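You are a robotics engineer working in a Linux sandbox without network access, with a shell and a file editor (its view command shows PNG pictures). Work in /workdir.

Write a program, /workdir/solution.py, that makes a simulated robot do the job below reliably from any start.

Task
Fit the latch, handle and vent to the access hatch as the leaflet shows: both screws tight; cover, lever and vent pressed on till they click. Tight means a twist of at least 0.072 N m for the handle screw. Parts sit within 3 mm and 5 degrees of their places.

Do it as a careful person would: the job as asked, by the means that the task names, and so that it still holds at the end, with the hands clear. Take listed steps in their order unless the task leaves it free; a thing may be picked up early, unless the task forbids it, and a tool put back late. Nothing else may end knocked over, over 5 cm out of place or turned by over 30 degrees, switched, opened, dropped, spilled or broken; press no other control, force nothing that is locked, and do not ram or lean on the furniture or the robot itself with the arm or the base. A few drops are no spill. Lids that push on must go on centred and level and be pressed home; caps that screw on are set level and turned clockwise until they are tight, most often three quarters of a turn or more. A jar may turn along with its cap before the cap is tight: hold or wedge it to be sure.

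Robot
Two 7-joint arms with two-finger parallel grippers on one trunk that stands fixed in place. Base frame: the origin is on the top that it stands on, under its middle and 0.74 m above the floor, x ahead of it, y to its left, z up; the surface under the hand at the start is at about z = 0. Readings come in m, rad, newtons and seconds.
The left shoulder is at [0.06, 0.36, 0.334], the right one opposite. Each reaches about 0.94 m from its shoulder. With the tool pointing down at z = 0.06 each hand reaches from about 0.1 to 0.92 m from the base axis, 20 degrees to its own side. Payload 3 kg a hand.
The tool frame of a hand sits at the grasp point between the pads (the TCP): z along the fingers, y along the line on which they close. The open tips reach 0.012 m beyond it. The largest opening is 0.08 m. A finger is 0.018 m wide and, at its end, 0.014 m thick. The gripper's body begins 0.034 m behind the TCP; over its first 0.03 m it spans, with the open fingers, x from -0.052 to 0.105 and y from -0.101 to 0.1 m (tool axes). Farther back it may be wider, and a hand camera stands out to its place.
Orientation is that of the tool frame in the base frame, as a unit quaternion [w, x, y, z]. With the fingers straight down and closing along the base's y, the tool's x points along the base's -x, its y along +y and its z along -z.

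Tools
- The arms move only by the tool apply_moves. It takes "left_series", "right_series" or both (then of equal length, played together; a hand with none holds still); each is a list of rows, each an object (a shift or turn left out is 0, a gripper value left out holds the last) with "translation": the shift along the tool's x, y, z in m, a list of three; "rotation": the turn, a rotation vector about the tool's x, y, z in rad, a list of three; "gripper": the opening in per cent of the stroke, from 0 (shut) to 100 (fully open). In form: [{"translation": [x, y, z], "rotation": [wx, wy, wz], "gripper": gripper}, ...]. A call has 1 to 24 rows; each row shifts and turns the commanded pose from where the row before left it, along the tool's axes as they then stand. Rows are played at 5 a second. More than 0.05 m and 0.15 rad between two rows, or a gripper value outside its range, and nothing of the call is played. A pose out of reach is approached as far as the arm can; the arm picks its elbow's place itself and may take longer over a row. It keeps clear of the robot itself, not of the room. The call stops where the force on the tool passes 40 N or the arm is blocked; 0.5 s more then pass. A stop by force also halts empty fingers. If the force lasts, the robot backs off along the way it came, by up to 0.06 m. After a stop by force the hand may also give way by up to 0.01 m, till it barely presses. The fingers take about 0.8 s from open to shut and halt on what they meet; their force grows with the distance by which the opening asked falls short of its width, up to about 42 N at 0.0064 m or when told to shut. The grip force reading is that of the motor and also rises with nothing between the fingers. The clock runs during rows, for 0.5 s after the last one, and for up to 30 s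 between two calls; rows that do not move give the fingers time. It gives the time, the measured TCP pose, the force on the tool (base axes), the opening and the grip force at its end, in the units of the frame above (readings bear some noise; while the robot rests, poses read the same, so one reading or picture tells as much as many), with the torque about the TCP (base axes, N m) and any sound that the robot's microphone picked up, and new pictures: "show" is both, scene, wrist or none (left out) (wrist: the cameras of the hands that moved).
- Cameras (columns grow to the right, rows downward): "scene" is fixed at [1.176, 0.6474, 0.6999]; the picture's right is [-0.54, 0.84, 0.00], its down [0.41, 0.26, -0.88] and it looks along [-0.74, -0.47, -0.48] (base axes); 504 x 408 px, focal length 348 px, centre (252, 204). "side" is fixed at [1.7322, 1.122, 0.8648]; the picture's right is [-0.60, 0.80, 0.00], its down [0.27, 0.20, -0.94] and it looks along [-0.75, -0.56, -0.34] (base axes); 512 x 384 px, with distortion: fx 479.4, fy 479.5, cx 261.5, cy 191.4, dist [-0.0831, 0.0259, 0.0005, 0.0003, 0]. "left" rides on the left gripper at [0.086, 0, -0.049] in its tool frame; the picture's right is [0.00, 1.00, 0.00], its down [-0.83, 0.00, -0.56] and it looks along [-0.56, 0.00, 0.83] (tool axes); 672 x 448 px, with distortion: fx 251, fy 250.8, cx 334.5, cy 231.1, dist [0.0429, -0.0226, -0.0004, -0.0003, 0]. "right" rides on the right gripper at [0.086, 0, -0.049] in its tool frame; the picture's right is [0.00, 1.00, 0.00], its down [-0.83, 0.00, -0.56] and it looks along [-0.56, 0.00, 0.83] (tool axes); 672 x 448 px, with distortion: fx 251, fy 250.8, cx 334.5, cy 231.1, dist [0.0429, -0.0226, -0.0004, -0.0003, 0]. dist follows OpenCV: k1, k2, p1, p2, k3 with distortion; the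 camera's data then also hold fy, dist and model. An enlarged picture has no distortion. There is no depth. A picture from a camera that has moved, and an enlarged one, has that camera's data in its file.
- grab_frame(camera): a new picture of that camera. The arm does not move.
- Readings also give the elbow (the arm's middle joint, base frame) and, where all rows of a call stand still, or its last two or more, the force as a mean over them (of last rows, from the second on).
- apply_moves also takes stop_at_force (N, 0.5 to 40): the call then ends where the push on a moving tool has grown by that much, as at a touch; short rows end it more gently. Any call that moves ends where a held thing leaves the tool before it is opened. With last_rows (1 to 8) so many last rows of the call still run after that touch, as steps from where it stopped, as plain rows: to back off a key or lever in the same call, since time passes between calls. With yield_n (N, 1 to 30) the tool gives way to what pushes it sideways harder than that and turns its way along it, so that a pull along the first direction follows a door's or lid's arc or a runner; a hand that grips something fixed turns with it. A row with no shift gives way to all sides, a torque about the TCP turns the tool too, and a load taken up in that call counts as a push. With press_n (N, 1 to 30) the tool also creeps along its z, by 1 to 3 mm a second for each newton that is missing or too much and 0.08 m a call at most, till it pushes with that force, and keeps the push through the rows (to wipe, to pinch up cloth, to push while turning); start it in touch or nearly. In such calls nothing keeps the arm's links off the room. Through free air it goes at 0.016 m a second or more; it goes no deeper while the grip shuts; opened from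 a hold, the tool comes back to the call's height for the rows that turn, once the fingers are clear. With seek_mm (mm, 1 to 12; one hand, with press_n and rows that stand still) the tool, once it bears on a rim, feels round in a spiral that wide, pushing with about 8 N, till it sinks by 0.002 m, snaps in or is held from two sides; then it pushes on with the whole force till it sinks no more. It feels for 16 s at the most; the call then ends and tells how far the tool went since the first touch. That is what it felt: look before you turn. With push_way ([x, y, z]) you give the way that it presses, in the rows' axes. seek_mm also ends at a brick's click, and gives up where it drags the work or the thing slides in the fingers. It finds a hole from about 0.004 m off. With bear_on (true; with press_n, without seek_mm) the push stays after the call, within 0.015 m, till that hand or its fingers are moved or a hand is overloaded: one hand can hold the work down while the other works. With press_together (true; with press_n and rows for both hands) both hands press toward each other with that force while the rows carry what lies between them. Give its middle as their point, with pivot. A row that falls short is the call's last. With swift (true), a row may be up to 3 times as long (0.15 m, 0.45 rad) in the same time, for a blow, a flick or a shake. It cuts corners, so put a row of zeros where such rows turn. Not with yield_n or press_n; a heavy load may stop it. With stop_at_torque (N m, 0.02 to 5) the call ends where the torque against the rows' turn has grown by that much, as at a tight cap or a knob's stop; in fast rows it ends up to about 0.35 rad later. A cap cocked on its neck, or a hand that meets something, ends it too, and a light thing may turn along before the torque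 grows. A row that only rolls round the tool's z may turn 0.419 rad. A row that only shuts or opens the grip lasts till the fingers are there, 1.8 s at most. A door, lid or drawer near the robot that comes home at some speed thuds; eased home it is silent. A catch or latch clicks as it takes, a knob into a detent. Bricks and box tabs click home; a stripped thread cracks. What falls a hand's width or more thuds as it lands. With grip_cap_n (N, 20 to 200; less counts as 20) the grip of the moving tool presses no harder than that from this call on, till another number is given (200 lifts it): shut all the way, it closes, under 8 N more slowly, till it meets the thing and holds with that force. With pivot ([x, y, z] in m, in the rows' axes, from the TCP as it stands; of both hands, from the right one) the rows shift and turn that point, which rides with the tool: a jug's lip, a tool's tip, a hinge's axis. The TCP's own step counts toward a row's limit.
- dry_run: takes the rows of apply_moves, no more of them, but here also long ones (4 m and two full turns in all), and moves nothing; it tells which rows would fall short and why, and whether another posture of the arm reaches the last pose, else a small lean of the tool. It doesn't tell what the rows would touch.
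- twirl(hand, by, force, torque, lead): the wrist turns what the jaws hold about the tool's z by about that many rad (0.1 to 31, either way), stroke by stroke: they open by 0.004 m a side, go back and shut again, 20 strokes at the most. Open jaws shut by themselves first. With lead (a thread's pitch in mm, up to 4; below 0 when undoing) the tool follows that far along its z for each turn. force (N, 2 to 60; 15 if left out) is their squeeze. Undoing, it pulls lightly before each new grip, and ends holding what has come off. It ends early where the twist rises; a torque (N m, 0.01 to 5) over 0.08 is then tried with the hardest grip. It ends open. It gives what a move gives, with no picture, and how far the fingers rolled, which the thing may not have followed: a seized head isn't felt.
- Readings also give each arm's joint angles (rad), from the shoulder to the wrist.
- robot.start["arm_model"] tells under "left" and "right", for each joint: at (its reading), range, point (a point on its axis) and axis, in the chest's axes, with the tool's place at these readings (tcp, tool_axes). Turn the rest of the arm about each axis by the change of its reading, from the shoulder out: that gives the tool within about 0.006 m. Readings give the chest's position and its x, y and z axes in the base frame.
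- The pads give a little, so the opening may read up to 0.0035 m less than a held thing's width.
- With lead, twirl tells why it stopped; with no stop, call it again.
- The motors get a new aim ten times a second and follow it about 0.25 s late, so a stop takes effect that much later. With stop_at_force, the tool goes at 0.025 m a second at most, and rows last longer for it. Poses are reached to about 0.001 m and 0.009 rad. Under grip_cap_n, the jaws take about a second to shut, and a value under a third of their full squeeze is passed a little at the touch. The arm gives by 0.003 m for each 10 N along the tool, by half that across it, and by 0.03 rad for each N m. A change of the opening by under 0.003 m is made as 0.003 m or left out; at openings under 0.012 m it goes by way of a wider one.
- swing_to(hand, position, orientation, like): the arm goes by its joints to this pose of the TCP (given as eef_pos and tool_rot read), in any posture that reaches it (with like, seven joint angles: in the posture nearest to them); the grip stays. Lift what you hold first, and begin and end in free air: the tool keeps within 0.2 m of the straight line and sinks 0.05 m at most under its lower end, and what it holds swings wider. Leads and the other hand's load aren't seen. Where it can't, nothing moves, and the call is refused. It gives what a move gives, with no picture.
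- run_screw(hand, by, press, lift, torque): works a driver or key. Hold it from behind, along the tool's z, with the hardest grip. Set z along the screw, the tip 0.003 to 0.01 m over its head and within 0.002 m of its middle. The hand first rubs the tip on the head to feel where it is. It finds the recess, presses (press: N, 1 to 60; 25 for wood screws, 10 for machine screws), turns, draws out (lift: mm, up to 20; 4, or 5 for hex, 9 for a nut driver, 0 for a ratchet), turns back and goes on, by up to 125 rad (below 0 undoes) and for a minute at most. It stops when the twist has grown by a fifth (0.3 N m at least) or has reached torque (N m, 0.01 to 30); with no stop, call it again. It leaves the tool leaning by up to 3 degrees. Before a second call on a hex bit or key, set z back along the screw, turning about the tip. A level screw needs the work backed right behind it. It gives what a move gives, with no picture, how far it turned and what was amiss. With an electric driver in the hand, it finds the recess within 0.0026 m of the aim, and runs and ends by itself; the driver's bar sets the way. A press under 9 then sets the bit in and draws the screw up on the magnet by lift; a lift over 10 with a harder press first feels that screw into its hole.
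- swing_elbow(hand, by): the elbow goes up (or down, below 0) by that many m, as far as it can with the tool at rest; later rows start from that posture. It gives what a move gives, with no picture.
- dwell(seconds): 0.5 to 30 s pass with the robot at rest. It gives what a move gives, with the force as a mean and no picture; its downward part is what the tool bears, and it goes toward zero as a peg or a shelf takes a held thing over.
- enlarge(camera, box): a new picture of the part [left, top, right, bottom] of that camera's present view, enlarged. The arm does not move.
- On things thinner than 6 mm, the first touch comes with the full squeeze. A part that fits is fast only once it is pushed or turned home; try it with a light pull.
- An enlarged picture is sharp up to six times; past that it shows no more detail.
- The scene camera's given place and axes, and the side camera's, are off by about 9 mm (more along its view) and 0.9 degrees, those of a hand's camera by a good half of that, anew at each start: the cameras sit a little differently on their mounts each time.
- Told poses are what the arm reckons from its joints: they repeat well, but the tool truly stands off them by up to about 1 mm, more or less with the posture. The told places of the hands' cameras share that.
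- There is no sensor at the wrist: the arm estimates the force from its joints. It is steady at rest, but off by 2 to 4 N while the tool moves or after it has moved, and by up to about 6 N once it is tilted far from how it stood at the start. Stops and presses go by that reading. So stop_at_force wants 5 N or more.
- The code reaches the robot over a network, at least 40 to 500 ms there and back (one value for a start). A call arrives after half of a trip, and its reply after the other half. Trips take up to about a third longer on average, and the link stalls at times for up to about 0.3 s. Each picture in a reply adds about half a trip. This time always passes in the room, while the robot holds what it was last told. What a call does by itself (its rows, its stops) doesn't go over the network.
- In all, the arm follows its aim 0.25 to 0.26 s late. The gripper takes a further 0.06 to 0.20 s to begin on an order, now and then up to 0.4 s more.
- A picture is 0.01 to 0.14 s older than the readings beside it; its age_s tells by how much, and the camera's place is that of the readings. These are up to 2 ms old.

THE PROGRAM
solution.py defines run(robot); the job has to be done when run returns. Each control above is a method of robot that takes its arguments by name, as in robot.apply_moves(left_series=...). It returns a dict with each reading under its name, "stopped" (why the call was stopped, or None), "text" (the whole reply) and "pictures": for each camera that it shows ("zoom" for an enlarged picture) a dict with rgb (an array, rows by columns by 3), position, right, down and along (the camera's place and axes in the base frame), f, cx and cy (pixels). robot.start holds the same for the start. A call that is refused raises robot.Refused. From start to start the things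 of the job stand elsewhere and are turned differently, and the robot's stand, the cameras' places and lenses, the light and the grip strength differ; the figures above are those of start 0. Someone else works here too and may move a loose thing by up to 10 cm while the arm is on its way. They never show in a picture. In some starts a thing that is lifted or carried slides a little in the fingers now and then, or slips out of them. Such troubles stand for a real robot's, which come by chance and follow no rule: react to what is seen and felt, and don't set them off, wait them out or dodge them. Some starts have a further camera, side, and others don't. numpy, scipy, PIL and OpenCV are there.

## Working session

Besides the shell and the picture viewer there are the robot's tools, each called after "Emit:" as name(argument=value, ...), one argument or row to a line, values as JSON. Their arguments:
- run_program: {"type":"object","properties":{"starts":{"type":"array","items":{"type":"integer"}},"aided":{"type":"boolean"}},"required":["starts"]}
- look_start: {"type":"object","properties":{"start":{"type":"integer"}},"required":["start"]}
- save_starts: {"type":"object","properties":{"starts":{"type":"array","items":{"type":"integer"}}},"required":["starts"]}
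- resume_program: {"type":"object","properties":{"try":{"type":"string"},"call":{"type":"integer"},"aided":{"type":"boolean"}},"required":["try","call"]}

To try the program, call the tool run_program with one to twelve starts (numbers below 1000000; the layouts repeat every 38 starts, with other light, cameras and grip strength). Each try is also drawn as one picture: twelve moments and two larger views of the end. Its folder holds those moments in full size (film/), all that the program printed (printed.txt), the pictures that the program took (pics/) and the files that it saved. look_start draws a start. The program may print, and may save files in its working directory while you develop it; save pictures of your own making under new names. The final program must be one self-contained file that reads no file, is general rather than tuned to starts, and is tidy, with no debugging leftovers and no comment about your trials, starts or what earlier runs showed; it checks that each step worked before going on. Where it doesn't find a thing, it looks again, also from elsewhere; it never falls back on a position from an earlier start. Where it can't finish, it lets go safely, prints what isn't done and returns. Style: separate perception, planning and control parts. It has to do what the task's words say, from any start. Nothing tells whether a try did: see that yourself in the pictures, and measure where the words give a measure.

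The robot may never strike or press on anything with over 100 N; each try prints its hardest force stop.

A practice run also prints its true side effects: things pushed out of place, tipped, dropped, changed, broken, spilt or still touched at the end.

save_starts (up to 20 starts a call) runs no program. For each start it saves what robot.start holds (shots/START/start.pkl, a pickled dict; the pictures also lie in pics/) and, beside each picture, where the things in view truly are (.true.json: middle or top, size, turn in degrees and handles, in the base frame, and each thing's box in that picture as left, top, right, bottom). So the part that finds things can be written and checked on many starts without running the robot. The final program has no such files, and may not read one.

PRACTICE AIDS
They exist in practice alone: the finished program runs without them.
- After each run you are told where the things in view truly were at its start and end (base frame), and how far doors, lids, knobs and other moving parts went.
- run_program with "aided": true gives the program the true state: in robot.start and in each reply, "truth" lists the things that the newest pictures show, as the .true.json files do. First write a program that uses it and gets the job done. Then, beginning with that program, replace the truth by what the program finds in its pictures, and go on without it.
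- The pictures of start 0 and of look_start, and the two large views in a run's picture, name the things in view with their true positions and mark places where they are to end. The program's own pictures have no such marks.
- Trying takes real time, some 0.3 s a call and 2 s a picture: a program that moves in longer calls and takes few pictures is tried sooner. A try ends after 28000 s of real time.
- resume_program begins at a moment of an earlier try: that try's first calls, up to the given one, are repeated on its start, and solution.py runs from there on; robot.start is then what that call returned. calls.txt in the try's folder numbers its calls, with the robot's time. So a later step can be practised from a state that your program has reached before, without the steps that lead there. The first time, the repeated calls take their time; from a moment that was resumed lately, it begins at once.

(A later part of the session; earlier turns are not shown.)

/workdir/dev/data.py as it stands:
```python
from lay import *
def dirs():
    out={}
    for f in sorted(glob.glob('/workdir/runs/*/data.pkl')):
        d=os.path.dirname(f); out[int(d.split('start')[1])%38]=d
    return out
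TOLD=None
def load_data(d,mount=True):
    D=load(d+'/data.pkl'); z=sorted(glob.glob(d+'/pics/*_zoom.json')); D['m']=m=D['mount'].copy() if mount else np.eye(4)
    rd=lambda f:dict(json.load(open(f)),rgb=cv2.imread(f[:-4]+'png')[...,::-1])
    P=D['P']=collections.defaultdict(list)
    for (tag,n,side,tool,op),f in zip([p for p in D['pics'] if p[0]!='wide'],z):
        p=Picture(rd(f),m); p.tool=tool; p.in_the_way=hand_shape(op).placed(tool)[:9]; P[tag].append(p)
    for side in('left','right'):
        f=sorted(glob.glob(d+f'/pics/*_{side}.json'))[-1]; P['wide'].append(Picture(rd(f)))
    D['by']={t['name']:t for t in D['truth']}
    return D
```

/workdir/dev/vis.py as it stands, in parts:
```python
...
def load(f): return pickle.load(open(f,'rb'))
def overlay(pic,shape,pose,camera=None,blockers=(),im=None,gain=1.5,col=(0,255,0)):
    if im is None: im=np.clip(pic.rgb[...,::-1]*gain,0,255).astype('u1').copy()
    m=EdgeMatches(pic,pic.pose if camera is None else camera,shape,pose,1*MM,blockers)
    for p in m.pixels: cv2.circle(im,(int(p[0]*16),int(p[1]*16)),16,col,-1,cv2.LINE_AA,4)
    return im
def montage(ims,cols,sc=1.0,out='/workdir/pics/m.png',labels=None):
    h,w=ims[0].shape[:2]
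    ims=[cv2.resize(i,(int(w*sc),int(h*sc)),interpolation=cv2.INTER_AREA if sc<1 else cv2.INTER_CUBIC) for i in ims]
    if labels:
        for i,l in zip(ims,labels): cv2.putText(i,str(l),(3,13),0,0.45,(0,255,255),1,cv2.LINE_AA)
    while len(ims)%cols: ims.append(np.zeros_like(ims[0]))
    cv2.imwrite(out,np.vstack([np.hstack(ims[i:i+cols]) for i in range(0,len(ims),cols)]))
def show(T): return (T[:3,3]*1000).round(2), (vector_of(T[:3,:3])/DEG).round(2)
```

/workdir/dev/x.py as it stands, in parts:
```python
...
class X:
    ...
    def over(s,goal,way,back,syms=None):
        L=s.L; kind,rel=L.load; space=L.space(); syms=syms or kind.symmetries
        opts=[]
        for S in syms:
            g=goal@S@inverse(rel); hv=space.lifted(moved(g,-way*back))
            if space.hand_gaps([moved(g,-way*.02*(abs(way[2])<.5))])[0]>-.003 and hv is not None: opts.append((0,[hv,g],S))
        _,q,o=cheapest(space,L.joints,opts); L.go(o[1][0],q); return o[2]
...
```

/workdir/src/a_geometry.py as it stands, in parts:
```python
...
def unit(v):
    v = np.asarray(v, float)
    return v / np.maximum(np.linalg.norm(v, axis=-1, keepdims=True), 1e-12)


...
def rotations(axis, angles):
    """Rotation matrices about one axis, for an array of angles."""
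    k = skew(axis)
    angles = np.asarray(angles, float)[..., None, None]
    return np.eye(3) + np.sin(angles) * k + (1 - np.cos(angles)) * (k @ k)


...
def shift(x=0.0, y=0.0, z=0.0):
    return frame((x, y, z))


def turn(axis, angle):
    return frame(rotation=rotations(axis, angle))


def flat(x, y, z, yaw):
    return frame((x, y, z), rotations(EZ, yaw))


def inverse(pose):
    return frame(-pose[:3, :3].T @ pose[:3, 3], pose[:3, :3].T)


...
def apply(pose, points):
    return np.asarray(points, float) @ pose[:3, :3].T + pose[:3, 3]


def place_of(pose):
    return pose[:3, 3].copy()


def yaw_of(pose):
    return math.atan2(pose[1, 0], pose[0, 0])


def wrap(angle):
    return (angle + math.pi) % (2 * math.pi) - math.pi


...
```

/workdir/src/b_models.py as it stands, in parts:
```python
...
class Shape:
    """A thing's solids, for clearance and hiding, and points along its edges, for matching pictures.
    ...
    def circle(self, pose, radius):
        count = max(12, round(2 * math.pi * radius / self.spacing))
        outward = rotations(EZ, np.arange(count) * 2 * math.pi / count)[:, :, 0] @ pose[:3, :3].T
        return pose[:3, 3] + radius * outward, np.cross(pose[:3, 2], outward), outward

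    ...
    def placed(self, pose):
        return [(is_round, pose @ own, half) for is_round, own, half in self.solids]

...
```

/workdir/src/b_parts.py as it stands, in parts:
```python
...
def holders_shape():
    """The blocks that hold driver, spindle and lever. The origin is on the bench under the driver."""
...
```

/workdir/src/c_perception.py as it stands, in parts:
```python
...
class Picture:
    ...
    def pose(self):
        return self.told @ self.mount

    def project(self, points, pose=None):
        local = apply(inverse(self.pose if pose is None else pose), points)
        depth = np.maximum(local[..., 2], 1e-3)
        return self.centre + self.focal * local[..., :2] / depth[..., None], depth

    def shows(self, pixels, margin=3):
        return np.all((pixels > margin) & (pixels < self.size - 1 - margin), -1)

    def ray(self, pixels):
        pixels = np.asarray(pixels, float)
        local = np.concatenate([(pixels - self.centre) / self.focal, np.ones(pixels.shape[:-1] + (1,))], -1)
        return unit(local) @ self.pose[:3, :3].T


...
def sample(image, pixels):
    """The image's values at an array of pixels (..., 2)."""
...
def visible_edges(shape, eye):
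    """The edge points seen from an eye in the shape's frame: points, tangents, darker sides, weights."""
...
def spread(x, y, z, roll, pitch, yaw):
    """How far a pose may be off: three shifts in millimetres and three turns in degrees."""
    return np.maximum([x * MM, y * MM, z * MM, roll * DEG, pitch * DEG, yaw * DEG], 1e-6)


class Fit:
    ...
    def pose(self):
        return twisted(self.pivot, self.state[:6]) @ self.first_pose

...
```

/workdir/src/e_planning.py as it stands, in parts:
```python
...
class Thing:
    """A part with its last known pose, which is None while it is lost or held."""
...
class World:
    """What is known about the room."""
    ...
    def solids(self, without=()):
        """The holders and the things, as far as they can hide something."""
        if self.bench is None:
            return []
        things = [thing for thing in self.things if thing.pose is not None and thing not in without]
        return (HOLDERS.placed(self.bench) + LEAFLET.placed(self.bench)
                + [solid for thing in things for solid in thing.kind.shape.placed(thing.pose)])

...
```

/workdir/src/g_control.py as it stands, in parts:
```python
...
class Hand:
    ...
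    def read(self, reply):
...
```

View /workdir/pics/m.png

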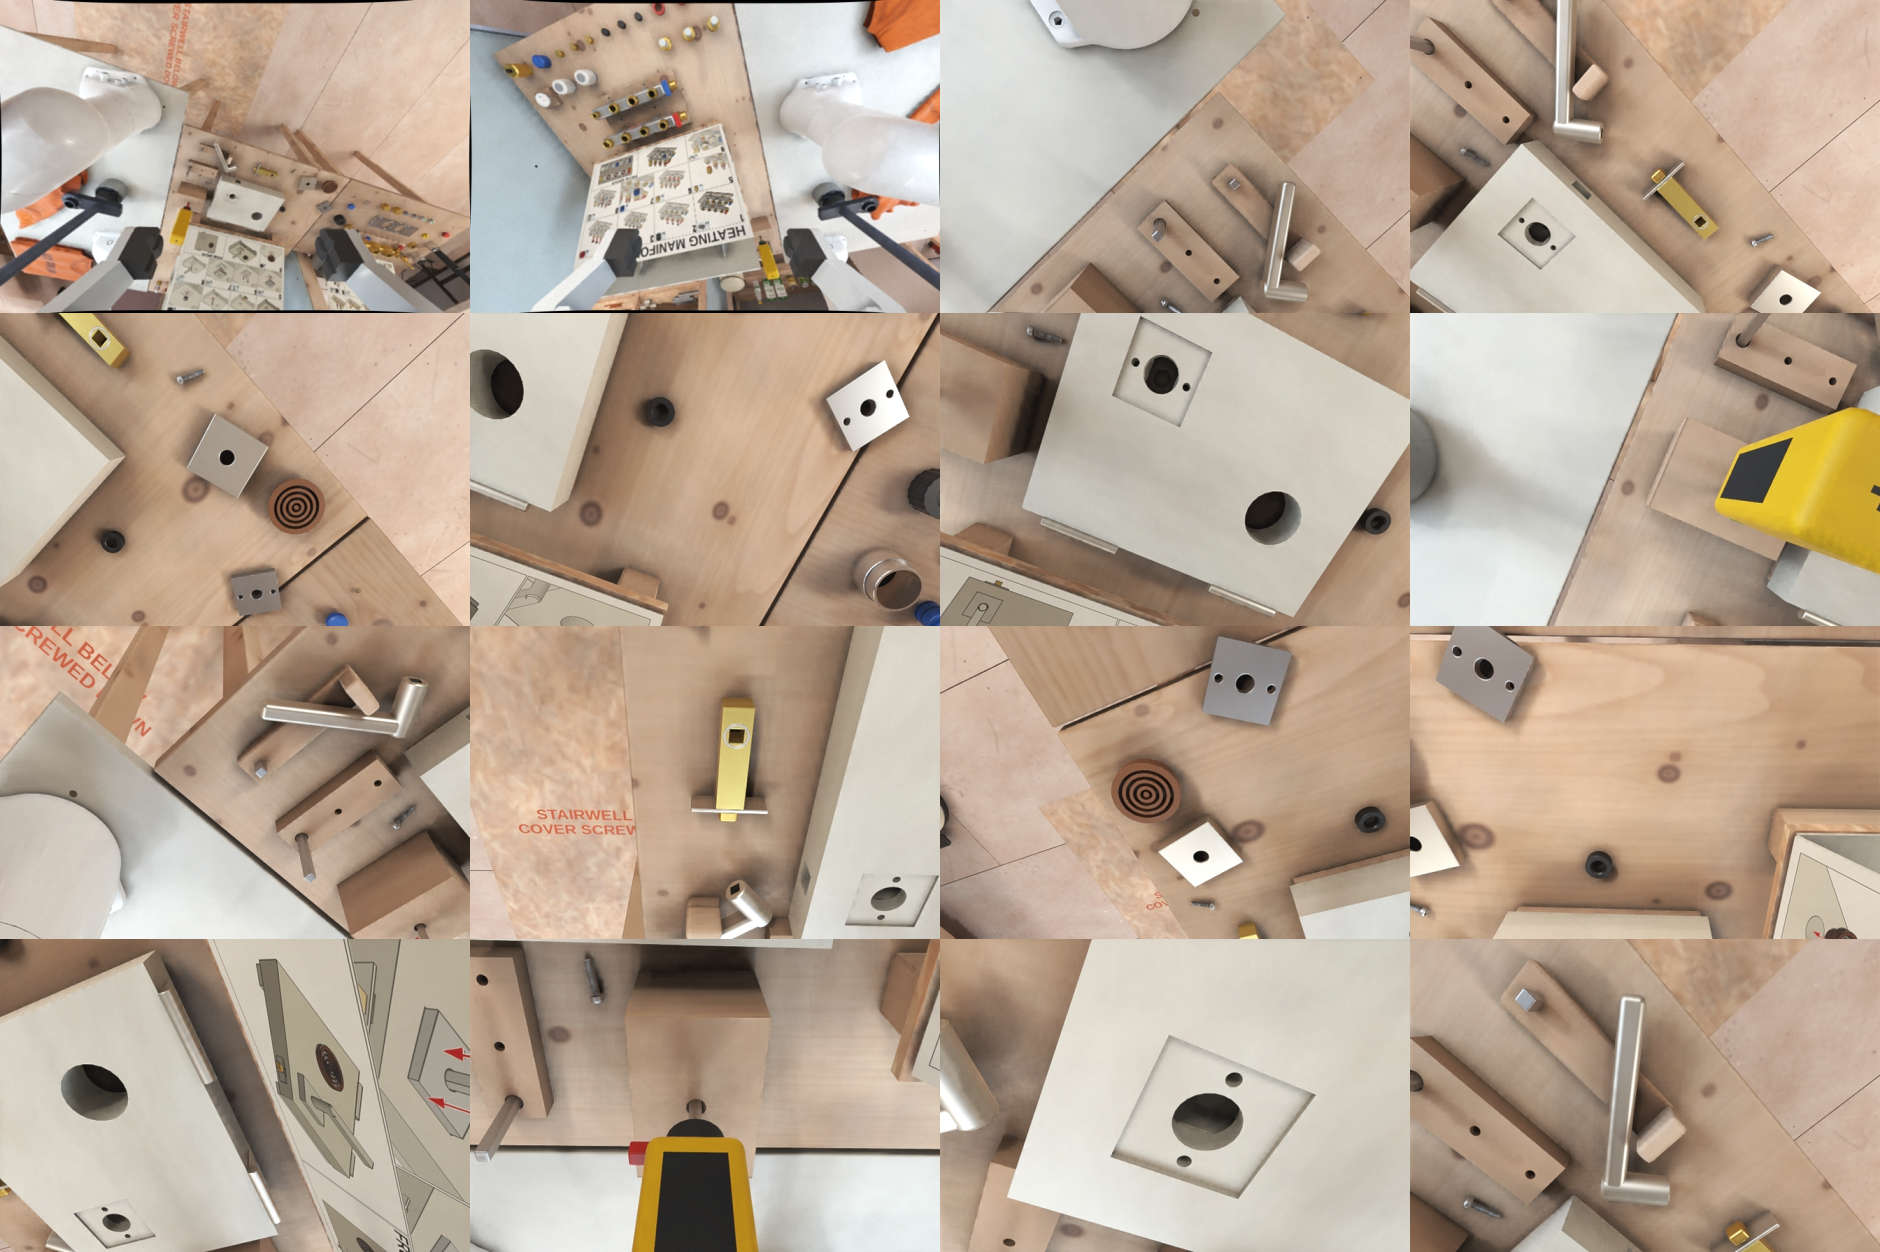

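```bash
cd /workdir/dev && cat > t7.py <<'E'
from data import *
ds=dirs(); ims=[]
for s in range(38):
    D=load(ds[s]+'/data.pkl'); b=D['bench0']; h=inverse(b)@D['hatch']
    print(s,D['side'][0],(b[:2,3]*1000).round(),round(yaw_of(b)/DEG),'| hatch',(h[:2,3]*1000).round(),round(yaw_of(h)/DEG),end='   ' if s%2==0 else '\n')
for s in(6,8,20,2):
    D=load_data(ds[s]); ims+=[np.clip(p.rgb[...,::-1]*1.3,0,255).astype('u1') for p in D['P']['wide']]
montage(ims,4,0.75)
E
python3 t7.py
```

```text
0 l [292.  90.] 0 | hatch [208.  31.] -1   1 l [292.  90.] 0 | hatch [219.  -2.] -7
2 l [292. 140.] 0 | hatch [222.  -6.] -173   3 l [242.  90.] 0 | hatch [226. -10.] -171
4 l [342.  90.] 0 | hatch [235.  46.] 3   5 l [342.  90.] 0 | hatch [217.  22.] 1
6 r [ 341. -285.] -45 | hatch [253.  24.] -4   7 l [292.  90.] 0 | hatch [238.  18.] 0
8 r [ 341. -285.] -45 | hatch [241.  19.] 3   9 l [292.  90.] 0 | hatch [267.  -8.] -6
10 l [292. 140.] 0 | hatch [236.  40.] -3   11 l [292.  90.] 0 | hatch [236.  25.] 0
12 l [292.  90.] 0 | hatch [226.  19.] -3   13 l [342.  90.] 0 | hatch [258.  39.] 2
14 l [292.  90.] 0 | hatch [236.  25.] 0   15 l [292.  90.] 0 | hatch [257.  -3.] -168
16 r [ 341. -356.] -45 | hatch [234.  25.] 0   17 l [292.  90.] 0 | hatch [236.  25.] 0
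18 l [292. 140.] 0 | hatch [236.  26.] 0   19 l [292.  90.] 0 | hatch [230.  20.] 2
20 l [292. 140.] 0 | hatch [235. -38.] -79   21 l [242.  90.] 0 | hatch [241.  23.] -3
22 l [292. 140.] 0 | hatch [258.  18.] -2   23 l [292.  90.] 0 | hatch [215. -10.] -170
24 l [292.  90.] 0 | hatch [252.  20.] 2   25 l [292.  90.] 0 | hatch [236.  25.] 0
26 l [292.  90.] 0 | hatch [257.  24.] 1   27 l [292.  90.] 0 | hatch [256.  38.] 0
28 l [292.  90.] 0 | hatch [262.  33.] -3   29 l [292.  90.] 0 | hatch [236.  25.] 0
30 l [292.  90.] 0 | hatch [217.  -5.] -4   31 l [292.  90.] 0 | hatch [236.  24.] 0
32 l [292.  90.] 0 | hatch [236.  25.] 0   33 l [292.  90.] 0 | hatch [253.  26.] -1
34 l [292.  90.] 0 | hatch [253.  18.] 0   35 l [292.  90.] 0 | hatch [225.  16.] 2
36 l [342.  90.] 0 | hatch [251.  30.] -2   37 l [292. 140.] 0 | hatch [235.  25.] 0
```

View /workdir/pics/m.png

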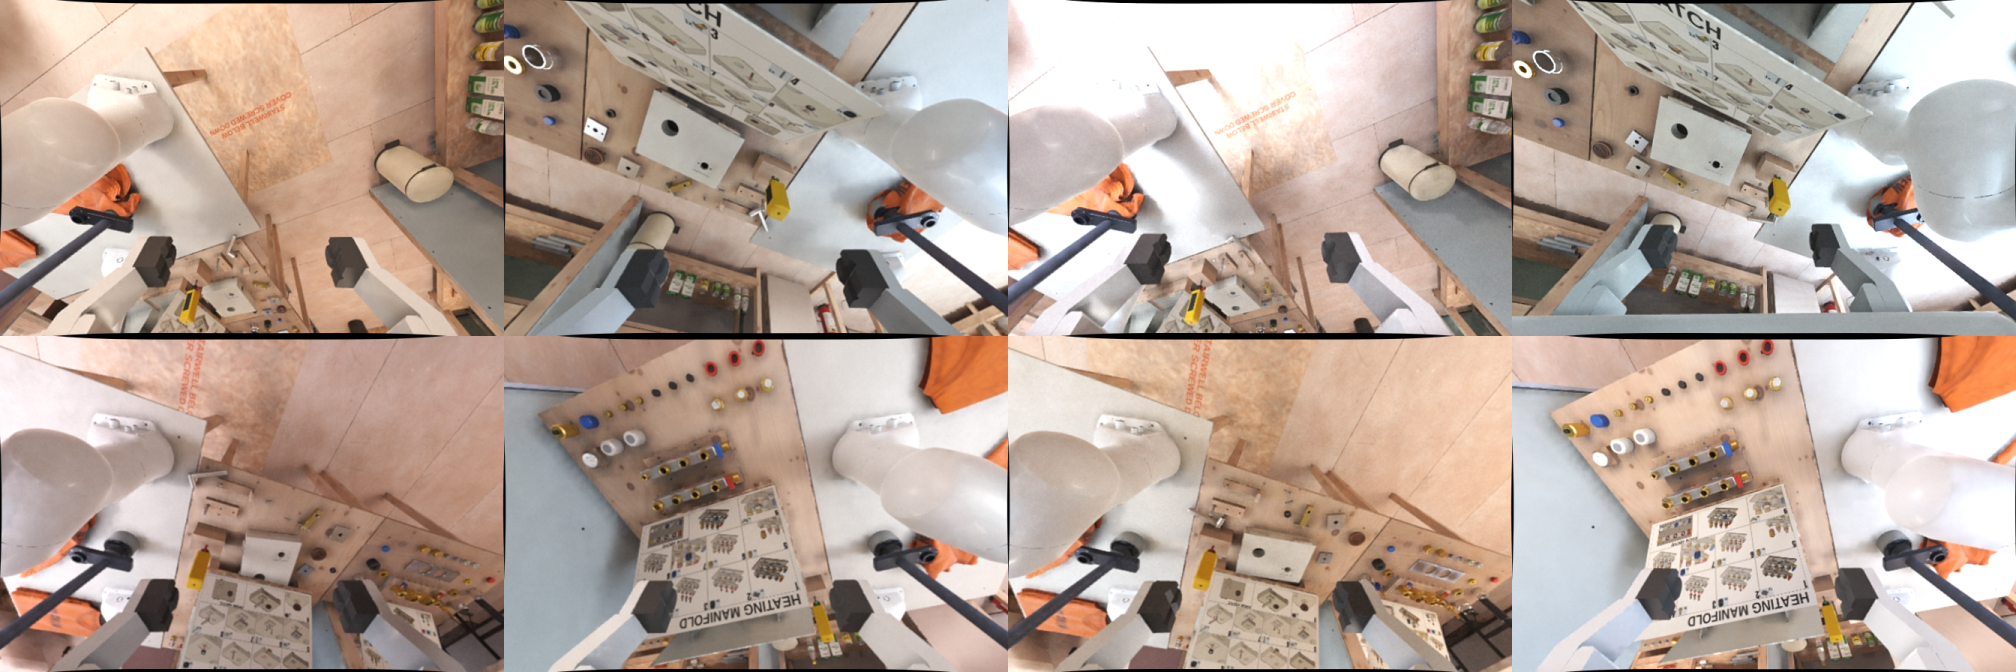

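```bash
cd /workdir && cat > src/c_search.py <<'E'


# ======================================================================================
# Perception: searching the bench
# ======================================================================================

def edge_pixels(picture):
    """The pixels on edges, with a second pixel further along the edge, and how plain each edge is."""
    across, down = (cv2.Sobel(picture.tones, cv2.CV_32F, *order, scale=1 / 8) for order in ((1, 0), (0, 1)))
    xx, yy, xy = np.sum(across * across, 2), np.sum(down * down, 2), np.sum(across * down, 2)
    strength = np.sqrt((xx + yy) / 2 + np.hypot((xx - yy) / 2, xy))
    rows, columns = np.nonzero(strength > 0.014)
    angles = np.arctan2(2 * xy[rows, columns], (xx - yy)[rows, columns]) / 2
    pixels, normals = np.column_stack([columns, rows]), np.column_stack([np.cos(angles), np.sin(angles)])
    peak = strength[rows, columns]
    keep = (peak >= sample(strength, pixels + normals)) & (peak > sample(strength, pixels - normals))
    keep &= picture.shows(pixels)
    return pixels[keep], (pixels + normals[:, ::-1] * (-1, 1))[keep], (peak ** 2 / (peak ** 2 + 0.045 ** 2))[keep]


def outline_of(solid):
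    shape = Shape()
    shape.solids = [solid]
    return shape.corners()


class EdgeMap:
    """The edges of several pictures laid onto level planes over a patch, sorted by their direction.

    Edges at a plane's height fall together in all pictures. The patch is given in the origin's axes.
    """

    DIRECTIONS = 8
    LAYER = 4 * MM

    def __init__(self, pictures, origin, patch, cell, known=(), slack=1):
        self.pictures, self.origin, self.cell, self.known, self.slack = pictures, origin, cell, known, slack
        self.low = np.array(patch[0], float)
        self.size = np.ceil((patch[1] - self.low) / cell).astype(int) + 1
        self.layers = {}

    def cells(self, picture, directions, height):
        """Where rays from the camera meet the plane."""
        eye = apply(inverse(self.origin), place_of(picture.pose))
        ways = directions @ self.origin[:3, :3]
        return (eye[:2] + ways[:, :2] * (height - eye[2]) / np.minimum(ways[:, 2:], -0.05) - self.low) / self.cell

    def seen(self, picture, height):
        """Which cells of the plane a picture shows."""
        def paint(directions, value):
            hull = cv2.convexHull(self.cells(picture, directions, height).astype(np.float32))
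            cv2.fillConvexPoly(mask, np.round(hull * 8).astype(np.int32), value, shift=3)

        mask = np.zeros(self.size[::-1], np.uint8)
        paint(picture.ray(np.array([(0, 0), (1, 0), (1, 1), (0, 1)]) * (picture.size - 9) + 4), 1)
        for solid in [*self.known, *picture.in_the_way]:
            corners = outline_of(solid)
            if corners[:, 2].max() > height + 1 * MM:
                corners[:, 2] = np.maximum(corners[:, 2], height)
                paint(unit(corners - place_of(picture.pose)), 0)
        return cv2.erode(mask, np.ones((3, 3), np.uint8))

    def layer(self, index):
        if index not in self.layers:
            height, width = index * self.LAYER, 2 * self.slack + 1
            total = np.zeros((*self.size[::-1], self.DIRECTIONS), np.float32)
            count = np.zeros(self.size[::-1], np.float32)
            for picture in self.pictures:
                mask = self.seen(picture, height)
                x, y, w, h = cv2.boundingRect(mask)
                if w * h:
                    pixels, further, belief = picture.edges
                    at, to = (self.cells(picture, picture.ray(p), height) - (x, y) for p in (pixels, further))
                    keep = np.all((at > 0) & (at < (w - 1, h - 1)), 1)
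                    angles = np.arctan2(*(to - at)[keep].T[::-1]) * self.DIRECTIONS / math.pi
                    columns, rows = np.round(at[keep]).astype(int).T
                    found = np.zeros((h, w, self.DIRECTIONS), np.float32)
                    for near in (np.floor(angles), np.floor(angles) + 1):
                        np.maximum.at(found, (rows, columns, near.astype(int) % self.DIRECTIONS),
                                      (belief[keep] * np.minimum(2 - 2 * np.abs(angles - near), 1)).astype(np.float32))
                    found = 0.3 * cv2.dilate(found, np.ones((width - 1, width - 1), np.uint8)[:width - 2, :width - 2]) \
                        + 0.7 * cv2.dilate(found, np.ones((width, width), np.uint8))
                    total[y:y + h, x:x + w] += found * mask[y:y + h, x:x + w, None]
                    count += mask
            mean = total / (count[..., None] + 0.4)
            clutter = cv2.blur(mean.mean(2), (3 * width, 3 * width))
            self.layers[index] = np.ascontiguousarray((mean - clutter[..., None]).transpose(2, 0, 1))
        return self.layers[index]

    def scores(self, points, tangents, weights):
        """How well edge points match the map, for each cell that their origin may lie over."""
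        scores = np.zeros(self.size[::-1], np.float32)
        directions = np.round(np.arctan2(tangents[:, 1], tangents[:, 0]) * self.DIRECTIONS / math.pi).astype(int)
        steps = np.round(points / (self.cell, self.cell, self.LAYER)).astype(int)
        w, h = self.size
        for (x, y, z), direction, weight in zip(steps, directions % self.DIRECTIONS, weights / weights.sum()):
            into = scores[max(-y, 0):h - max(y, 0), max(-x, 0):w - max(x, 0)]
            cv2.scaleAdd(self.layer(z)[direction, max(y, 0):h + min(y, 0), max(x, 0):w + min(x, 0)], weight, into, into)
        return scores

    def search(self, shape, pose, yaws, count, apart, allowed=None, most=64):
        """The best places of a shape that lies like the pose over the origin, turned by any of the yaws."""
        points, tangents, _, weights = visible_edges(shape, apply(inverse(pose), (0.01, 0.02, 3)))
        chosen = np.unique(np.linspace(0, len(points) - 1, most).round().astype(int))
        points, tangents, weights = apply(pose, points[chosen]), tangents[chosen] @ pose[:3, :3].T, weights[chosen]
        best, best_yaw = np.full(self.size[::-1], -1, np.float32), np.zeros(self.size[::-1], np.float32)
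        for yaw in yaws:
            rotation = rotations(EZ, yaw)
            scores = self.scores(points @ rotation.T, tangents @ rotation.T, weights)
            best_yaw[scores > best] = yaw
            np.maximum(best, scores, out=best)
        if allowed is not None:
            grid = np.stack(np.meshgrid(*(np.arange(n) for n in self.size)), -1) * self.cell + self.low
            best[~allowed(grid)] = -1
        found = []
        for _ in range(count):
            _, score, _, cell = cv2.minMaxLoc(best)
            x, y = self.low + np.array(cell) * self.cell
            found.append((score, self.origin @ flat(x, y, 0, best_yaw[cell[::-1]]) @ pose))
            cv2.circle(best, cell, round(apart / self.cell), -1, -1)
        return found
E
python3 - <<'E'
import re
p='/workdir/src/c_perception.py'; s=open(p).read()
s=s.replace('''    def project(self, points, pose=None):''','''    @functools.cached_property
    def edges(self):
        return edge_pixels(self)

    def project(self, points, pose=None):''')
open(p,'w').write(s)
E
cd dev; cat > t9.py <<'E'
from data import *
ds=dirs()
def yellow_blobs(p):
    t=p.tones; yellow=((t[...,1]-np.median(t[...,1])>0.75)&(t[...,2]>0.3)).astype('u1')
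    n,lab,st,cen=cv2.connectedComponentsWithStats(cv2.morphologyEx(yellow,cv2.MORPH_CLOSE,np.ones((5,5),'u1')))
    return [(st[i,4],cen[i]) for i in range(1,n) if st[i,4]>40]
for s in range(38):
    D=load_data(ds[s]); out=[]
    c=apply(D['bench0'],(0,0,.17))
    for p in D['P']['wide']:
        e=place_of(p.pose); px=p.project(c)[0]; L=[]
        for a,cen in sorted(yellow_blobs(p),key=lambda b:-b[0])[:3]:
            r=p.ray(cen); d=(.17-e[2])/r[2]; X=e+r*d; cosn=r@p.pose[:3,2]
            L.append((int(a*(d/p.focal)**2*cosn**3*1e6),int(np.linalg.norm(X-c)*1000)))
        out.append(L)
    print(s,out)
E
python3 t9.py
```

```text
0 [[(3892, 8)], [(4413, 36)]]
1 [[(3766, 14)], [(3982, 12)]]
2 [[(3755, 18)], [(4158, 22)]]
3 [[(1406, 48)], [(735, 113)]]
4 [[(3415, 5)], [(4052, 12)]]
5 [[(3627, 6)], [(4063, 6)]]
6 [[(3321, 6), (125, 1070)], [(3701, 13)]]
7 [[(3359, 0)], [(3939, 7)]]
8 [[(3450, 14), (108, 1062)], [(3172, 16)]]
9 [[(3972, 12)], [(3725, 17)]]
10 [[(3267, 6)], [(4146, 18)]]
11 [[(3493, 14)], [(4122, 25)]]
12 [[(3658, 10)], [(4507, 25)]]
13 [[(3818, 12)], [(4324, 20)]]
14 [[(3796, 15)], [(3905, 17)]]
15 [[(3835, 12)], [(4050, 17)]]
16 [[(3705, 4), (147, 1109), (92, 1097)], [(3157, 16)]]
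17 [[(3192, 10)], [(3991, 11)]]
18 [[(3625, 24)], [(4224, 32)]]
19 [[(2986, 8)], [(4019, 14)]]
20 [[(3336, 14)], [(4068, 23)]]
21 [[(1308, 32)], [(1478, 52)]]
22 [[(3462, 9)], [(4248, 19)]]
23 [[(3482, 9)], [(4460, 45)]]
24 [[(3522, 6)], [(3985, 11)]]
25 [[(3729, 7)], [(4528, 30)]]
26 [[(3464, 6)], [(3942, 2)]]
27 [[(3675, 6)], [(3917, 10)]]
28 [[(3459, 3)], [(3211, 39)]]
29 [[(3460, 7)], [(4106, 9)]]
30 [[(3672, 9)], [(4201, 14)]]
31 [[(3039, 7)], [(3721, 4)]]
32 [[(3696, 12)], [(3419, 20)]]
33 [[(3409, 25)], [(4066, 18)]]
34 [[(3827, 13)], [(3897, 11)]]
35 [[(3428, 13)], [(3945, 25)]]
36 [[(3726, 5)], [(4405, 17)]]
37 [[(3756, 11)], [(4297, 10)]]
```

```bash
cd /workdir/dev; cat > t9.py <<'E'
from data import *
ds=dirs()
def yellow_blobs(p):
    t=p.tones; yellow=((t[...,1]-np.median(t[...,1])>0.75)&(t[...,2]>0.3)).astype('u1')
    n,lab,st,cen=cv2.connectedComponentsWithStats(cv2.morphologyEx(yellow,cv2.MORPH_CLOSE,np.ones((5,5),'u1')))
    return [(st[i,4],cen[i]) for i in range(1,n) if st[i,4]>40]
sh=holders_shape()
for pose,other in((DRIVER_IN_HOLDER,DRIVER.shape),):
    e=other.edges.copy(); e[:,:3]+=pose[:3,3]; sh.edges=np.vstack([sh.edges,e]); sh.solids+=other.placed(pose)
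b=Shape(12).box((26,446),(-364,-44),(201,205),rotation=rotations(EX,-54*DEG)); sh.edges=np.vstack([sh.edges,b.edges]); sh.solids+=b.solids
ims=[]
for s in range(38):
    D=load_data(ds[s],False); L=[]; t0=time.time()
    for p in D['P']['wide']:
        e=place_of(p.pose)
        for a,cen in yellow_blobs(p):
            r=p.ray(cen); d=(.17-e[2])/r[2]; X=e+r*d; L.append((a*(d/p.focal)**2*(r@p.pose[:3,2])**3/np.linalg.norm(X-e)**2,X,p))
    _,X,p=max(L,key=lambda l:l[0])
    m=EdgeMap([p],shift(X[0],X[1]),np.array([[-.5,-.5],[.5,.5]]),4*MM)
    f=m.search(sh,np.eye(4),np.arange(0,360,2)*DEG,2,.02,lambda g:np.linalg.norm(g,axis=-1)<.07,most=150)
    print(s,[(round(sc,2),(1000*(P[:2,3]-D['bench0'][:2,3])).round().tolist(),round(wrap(yaw_of(P)-yaw_of(D['bench0']))/DEG)) for sc,P in f],round(time.time()-t0,1))
    if s in(0,3,6,21): ims.append(overlay(p,sh,f[0][1],gain=1.3))
montage(ims,2,1.2)
E
python3 t9.py
```

```text
0 [(0.23, [-2.0, 4.0], 0), (0.15, [-2.0, 36.0], -2)] 0.6
1 [(0.23, [-3.0, -3.0], 0), (0.16, [37.0, -3.0], 0)] 0.6
2 [(0.23, [0.0, -7.0], 0), (0.16, [0.0, 25.0], -2)] 0.6
3 [(0.18, [9.0, 15.0], 0), (0.16, [13.0, 91.0], -8)] 0.6
4 [(0.24, [6.0, 8.0], 0), (0.17, [38.0, 8.0], 0)] 0.6
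5 [(0.2, [0.0, -2.0], 2), (0.14, [-44.0, -2.0], 2)] 0.5
6 [(0.21, [-0.0, 2.0], -1), (0.13, [-20.0, -22.0], 179)] 0.6
7 [(0.2, [-1.0, 8.0], 0), (0.16, [3.0, 48.0], -4)] 0.7
8 [(0.22, [16.0, -13.0], 1), (0.14, [0.0, -33.0], 3)] 0.6
9 [(0.23, [5.0, -0.0], 0), (0.16, [9.0, 40.0], -2)] 0.6
10 [(0.19, [6.0, 5.0], 0), (0.16, [2.0, 33.0], 0)] 0.6
11 [(0.22, [-4.0, -6.0], 0), (0.17, [36.0, -2.0], 0)] 0.6
12 [(0.25, [-6.0, 3.0], 0), (0.18, [34.0, 3.0], 0)] 0.6
13 [(0.22, [-3.0, -1.0], 0), (0.15, [-27.0, 3.0], -6)] 0.5
14 [(0.24, [6.0, -3.0], 0), (0.17, [10.0, 53.0], -4)] 0.5
15 [(0.24, [-7.0, 4.0], 0), (0.17, [-7.0, 32.0], 0)] 0.5
16 [(0.22, [-5.0, 7.0], 1), (0.14, [-13.0, 27.0], -7)] 0.6
17 [(0.21, [2.0, 1.0], 0), (0.16, [46.0, 1.0], 0)] 0.6
18 [(0.25, [-6.0, -7.0], 0), (0.19, [-2.0, 25.0], -2)] 0.6
19 [(0.22, [0.0, 3.0], 0), (0.17, [40.0, 3.0], 0)] 0.5
20 [(0.24, [3.0, 2.0], 0), (0.17, [7.0, 50.0], -4)] 0.6
21 [(0.19, [-5.0, 13.0], 0), (0.18, [7.0, 85.0], -4)] 0.6
22 [(0.23, [4.0, 3.0], 0), (0.16, [4.0, 31.0], -2)] 0.6
23 [(0.23, [3.0, 3.0], 0), (0.16, [39.0, 3.0], 0)] 0.6
24 [(0.25, [-4.0, 6.0], 0), (0.18, [40.0, 6.0], 0)] 0.5
25 [(0.24, [-0.0, 5.0], 0), (0.16, [44.0, 5.0], 2)] 0.5
26 [(0.23, [-5.0, 6.0], 0), (0.17, [3.0, 38.0], -4)] 0.6
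27 [(0.2, [-6.0, 12.0], 0), (0.16, [-30.0, 8.0], 2)] 0.6
28 [(0.2, [1.0, 10.0], 2), (0.15, [-23.0, 10.0], 2)] 0.5
29 [(0.19, [7.0, 9.0], 0), (0.13, [51.0, 9.0], 0)] 0.6
30 [(0.2, [5.0, 0.0], 0), (0.14, [5.0, 40.0], -2)] 0.6
31 [(0.18, [1.0, 20.0], -2), (0.16, [41.0, 20.0], 0)] 0.5
32 [(0.25, [0.0, -0.0], 0), (0.18, [44.0, -0.0], 0)] 0.5
33 [(0.22, [-0.0, -6.0], 0), (0.15, [44.0, -10.0], 0)] 0.5
34 [(0.27, [2.0, -2.0], 0), (0.16, [-2.0, 26.0], 0)] 0.5
35 [(0.22, [-8.0, -2.0], 0), (0.18, [32.0, -2.0], 0)] 0.5
36 [(0.26, [-5.0, 5.0], 0), (0.17, [-5.0, 41.0], 2)] 0.6
37 [(0.2, [-4.0, 1.0], -2), (0.14, [-4.0, 29.0], -2)] 0.5
```

View /workdir/pics/m.png

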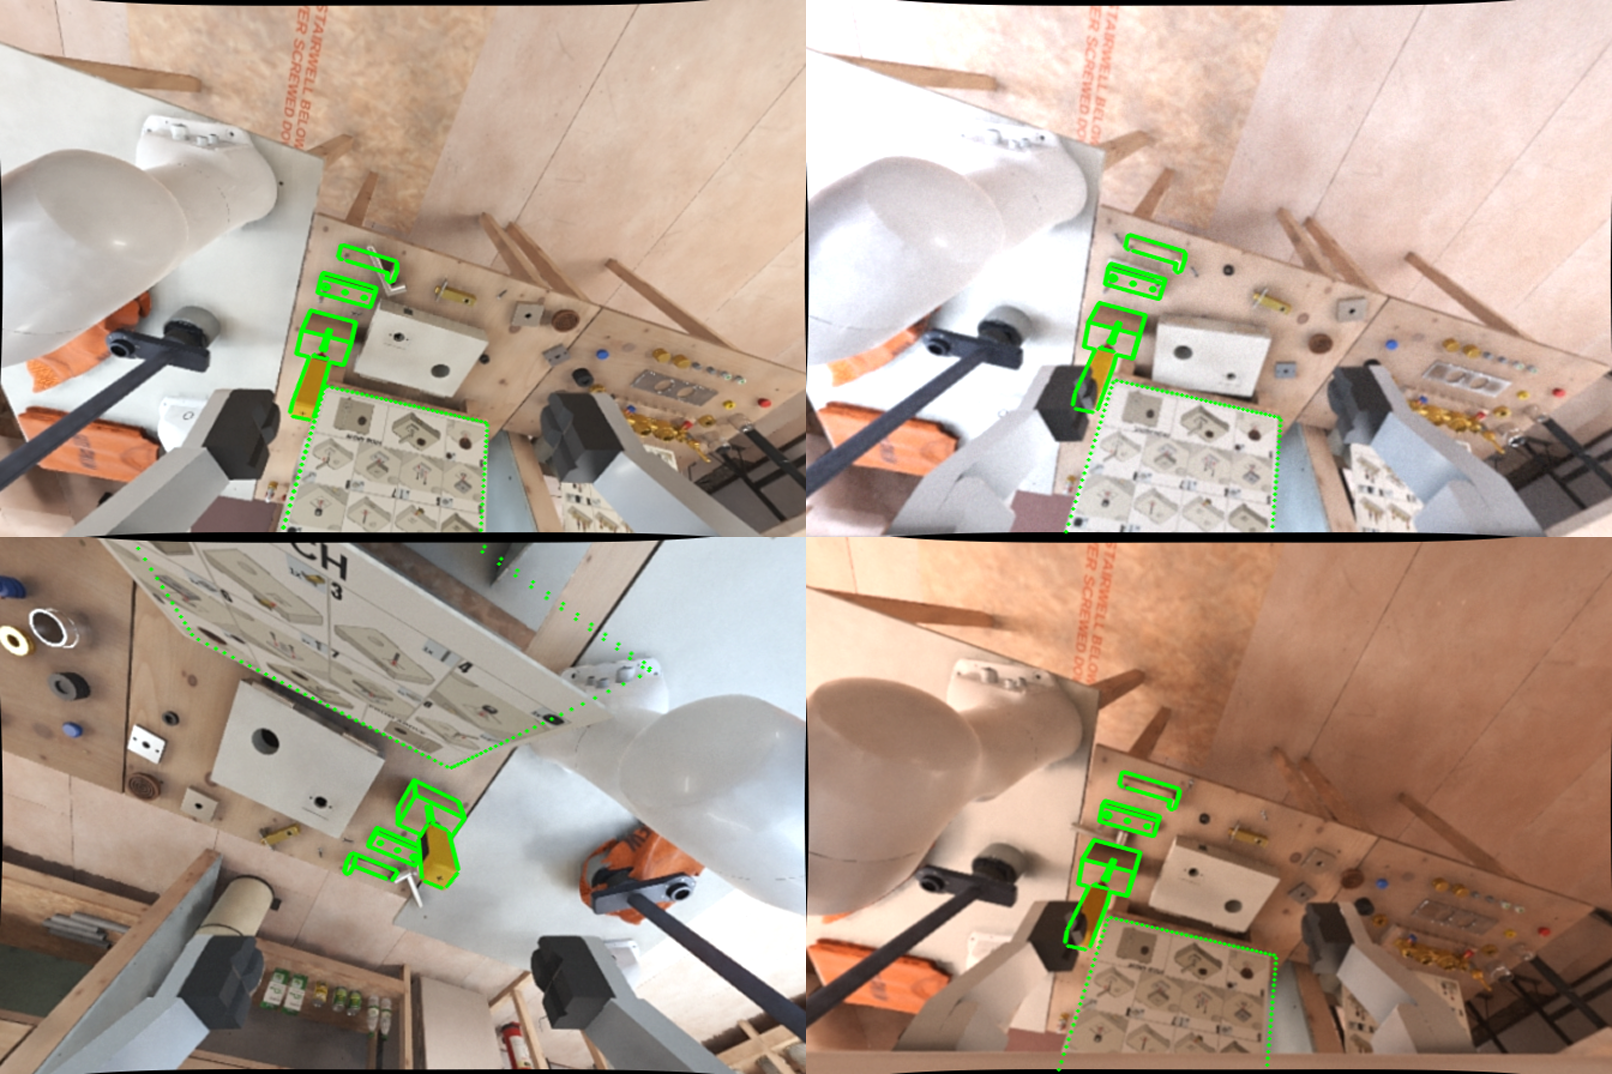

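```bash
cd /workdir/dev; cat > t10.py <<'E'
from data import *
ds=dirs(); ims=[]; rng=np.random.default_rng(0)
PATCH=np.array([[-.2,-.12],[.62,.3]])
for s in [int(a) for a in sys.argv[1:]] or range(38):
    D=load_data(ds[s],False); t0=time.time(); P=D['P']; w=World(); w.bench=D['bench0']@flat(*rng.normal(0,.007,2),0,rng.normal(0,.02))
    w.things=[Thing('driver',DRIVER,w.bench@DRIVER_IN_HOLDER)]
    m=EdgeMap(P['tile'][:6],w.bench,PATCH,4*MM,w.solids(),slack=1)
    f=m.search(HATCH.shape,np.eye(4),np.arange(0,360,2)*DEG,2,.03,most=120)
    fits=[Fit(P['tile'][:6],HATCH.shape,f[0][1]@turn(EZ,a),spread(8,8,0,0,0,3),12*MM,w.solids(),mount_spread=spread(4,4,10,.5,.5,.5)) for a in(0,np.pi)]
    b=max(fits,key=lambda f:f.score); t1=time.time()-t0
    D['m'][:]=D['m']@b.mount_change; pose=b.pose; pics=P['tile']+P['recess']
    for reach in(8,2):
        g=Fit(pics,HATCH.shape,pose,spread(5,5,0,0,0,2),reach*MM,w.solids(),mount_spread=spread(4,4,8,.5,.5,.5)); D['m'][:]=D['m']@g.mount_change; pose=g.pose
    h=Thing('hatch',HATCH,pose); w.things.append(h)
    hb=Fit(P['tile'],HOLDERS,w.bench,spread(10,10,0,0,0,3),16*MM,HATCH.shape.placed(pose)+w.things[0].kind.shape.placed(w.things[0].pose))
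    print(s,'%.2f %.2f | %.2f %.2f | %.2f'%(f[0][0],f[1][0],b.score,min(x.score for x in fits),g.score),show(inverse(D['hatch'])@pose)[0][:2],show(D['m'])[0],'bench %.2f'%hb.score,(1000*hb.pose[:2,3]).round(1),round(yaw_of(hb.pose)/DEG,1),'%.1f %.1f'%(t1,time.time()-t0))
    pickle.dump(dict(mount=D['m'],hatch=pose,bench=hb.pose),open(ds[s]+'/cal.pkl','wb'))
E
python3 t10.py
```

```text
0 0.47 0.20 | 0.91 0.67 | 0.92 [0. 0.] [-3.38 -0.37  8.66] bench 0.69 [292.5  90.3] 0.1 0.5 1.3
1 0.51 0.21 | 0.91 0.66 | 0.90 [-0.  0.] [ 0.03 -1.62  0.94] bench 0.69 [293.7  90.5] 0.2 0.5 1.3
2 0.37 0.19 | 0.90 0.55 | 0.91 [ 0.02 -0.05] [ 1.04 -2.85  0.63] bench 0.68 [293.6 139.6] 0.2 0.6 1.4
3 0.35 0.19 | 0.85 0.63 | 0.86 [-0.   -0.01] [ 0.05  2.46 -2.99] bench 0.64 [243.3  90.2] -0.0 0.5 1.3
4 0.49 0.23 | 0.92 0.61 | 0.92 [0. 0.] [-0.41  4.15 -1.31] bench 0.55 [340.1  89.6] -0.1 0.6 1.3
5 0.38 0.18 | 0.94 0.68 | 0.92 [0. 0.] [  0.78  -0.17 -10.71] bench 0.70 [342.1  90.1] -0.1 0.5 1.3
6 0.42 0.21 | 0.83 0.51 | 0.52 [ 6.1  -6.46] [-5.02 -9.56  9.42] bench 0.61 [ 342.4 -286.9] -44.9 0.5 1.2
7 0.45 0.20 | 0.92 0.64 | 0.91 [-0.  0.] [-2.81 -0.64 -7.09] bench 0.68 [292.4  89.6] -0.0 0.6 1.4
8 0.32 0.20 | 0.88 0.52 | 0.89 [ 2.72 -0.06] [ 10.02   1.79 -17.6 ] bench 0.72 [ 343.1 -286.2] -45.0 0.6 1.5
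9 0.44 0.20 | 0.87 0.55 | 0.89 [-0.  0.] [-0.24  3.68  2.63] bench 0.70 [292.9  90. ] 0.1 0.6 1.3
10 0.41 0.23 | 0.90 0.58 | 0.91 [-0. -0.] [ -2.92  -3.69 -14.75] bench 0.71 [292.9 140.1] 0.1 0.5 1.3
11 0.47 0.21 | 0.95 0.66 | 0.93 [-0.  0.] [ 2.34 -2.44 -8.56] bench 0.70 [292.9  89.8] 0.0 0.6 1.5
12 0.46 0.19 | 0.90 0.67 | 0.89 [-0.  0.] [2.3  4.27 2.58] bench 0.70 [292.2  90.4] 0.0 0.7 1.5
13 0.48 0.20 | 0.85 0.57 | 0.88 [0. 0.] [1.3  4.63 0.96] bench 0.66 [343.3  89.5] 0.1 0.6 1.4
14 0.47 0.20 | 0.91 0.61 | 0.91 [-0. -0.] [-2.71 -2.6  -1.64] bench 0.70 [292.6  90.1] 0.0 0.6 1.4
15 0.36 0.23 | 0.91 0.53 | 0.93 [0.01 0.01] [3.97 4.99 7.55] bench 0.72 [292.7  89.5] 0.0 0.6 1.3
16 0.45 0.22 | 0.85 0.58 | 0.90 [-0.  0.] [-1.71 -3.51 -5.48] bench 0.58 [ 342.5 -357.1] -45.1 0.6 1.5
17 0.34 0.19 | 0.87 0.62 | 0.88 [ 0. -0.] [-2.7   2.21 11.3 ] bench 0.67 [292.5  89.9] 0.1 0.7 1.5
18 0.50 0.22 | 0.92 0.63 | 0.91 [-0.  0.] [ 0.08 -2.2   1.31] bench 0.70 [293.  140.4] 0.2 0.5 1.2
19 0.52 0.22 | 0.87 0.63 | 0.86 [-0.  0.] [-0.23  1.54 -3.23] bench 0.64 [293.2  91. ] 0.1 0.5 1.3
20 0.37 0.19 | 0.93 0.77 | 0.92 [-0. -0.] [-2.47 -1.82  3.48] bench 0.69 [293.1 140.7] 0.2 0.5 1.3
21 0.39 0.22 | 0.90 0.66 | 0.88 [0. 0.] [  4.22   0.42 -10.98] bench 0.68 [242.6  89.9] -0.0 0.5 1.4
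22 0.50 0.20 | 0.91 0.61 | 0.90 [-0. -0.] [-2.86  1.44 -5.65] bench 0.71 [293.1 140.1] 0.2 0.5 1.3
23 0.39 0.22 | 0.92 0.63 | 0.91 [0. 0.] [ 1.29 -2.22 -0.04] bench 0.50 [286.1  90.7] -0.0 0.5 1.3
24 0.55 0.23 | 0.93 0.64 | 0.91 [-0.  0.] [0.24 1.87 3.06] bench 0.69 [292.1  90.7] 0.0 0.5 1.3
25 0.51 0.24 | 0.94 0.66 | 0.93 [-0. -0.] [0.85 4.2  6.35] bench 0.72 [292.7  90. ] 0.1 0.5 1.3
26 0.49 0.20 | 0.86 0.59 | 0.86 [-0.   -0.01] [-4.41  0.71  3.46] bench 0.61 [292.2  90.1] 0.1 0.5 1.3
27 0.51 0.19 | 0.92 0.60 | 0.92 [-0.02 -0.01] [ 6.   -0.82 -0.69] bench 0.67 [292.7  90.3] 0.0 0.5 1.3
28 0.48 0.21 | 0.88 0.58 | 0.89 [0.01 0.  ] [ 2.19 -0.08 -4.33] bench 0.67 [292.8  90.4] -0.0 0.5 1.2
29 0.38 0.18 | 0.89 0.63 | 0.90 [ 0. -0.] [  0.4   2.1 -10. ] bench 0.68 [292.5  89.5] 0.1 0.6 1.3
30 0.39 0.18 | 0.89 0.64 | 0.89 [-0. -0.] [ 0.44 -4.26 -0.31] bench 0.65 [292.7  89.4] 0.0 0.6 1.3
31 0.48 0.21 | 0.87 0.63 | 0.87 [-0. -0.] [-3.44  4.35 -0.76] bench 0.66 [292.8  89.7] -0.0 0.5 1.3
32 0.53 0.23 | 0.94 0.65 | 0.93 [-0.  0.] [0.24 2.79 5.33] bench 0.71 [292.4  90.1] 0.0 0.5 1.2
33 0.48 0.22 | 0.86 0.59 | 0.87 [0. 0.] [1.8  1.68 7.34] bench 0.68 [292.3  89.2] 0.1 0.5 1.3
34 0.55 0.21 | 0.91 0.60 | 0.91 [-0.  0.] [ 0.75 -0.58 -0.36] bench 0.73 [292.6  89.4] -0.0 0.5 1.3
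35 0.41 0.20 | 0.89 0.64 | 0.88 [-0.01 -0.  ] [-0.07 -1.65 -9.78] bench 0.68 [292.   90.2] 0.0 0.5 1.3
36 0.49 0.20 | 0.91 0.61 | 0.88 [-0. -0.] [ 1.11  0.38 -4.86] bench 0.66 [341.2  89.7] 0.1 0.5 1.3
37 0.45 0.19 | 0.87 0.58 | 0.87 [-0. -0.] [ 2.58 -2.42  4.14] bench 0.69 [291.9 140.3] 0.1 0.6 1.3
```

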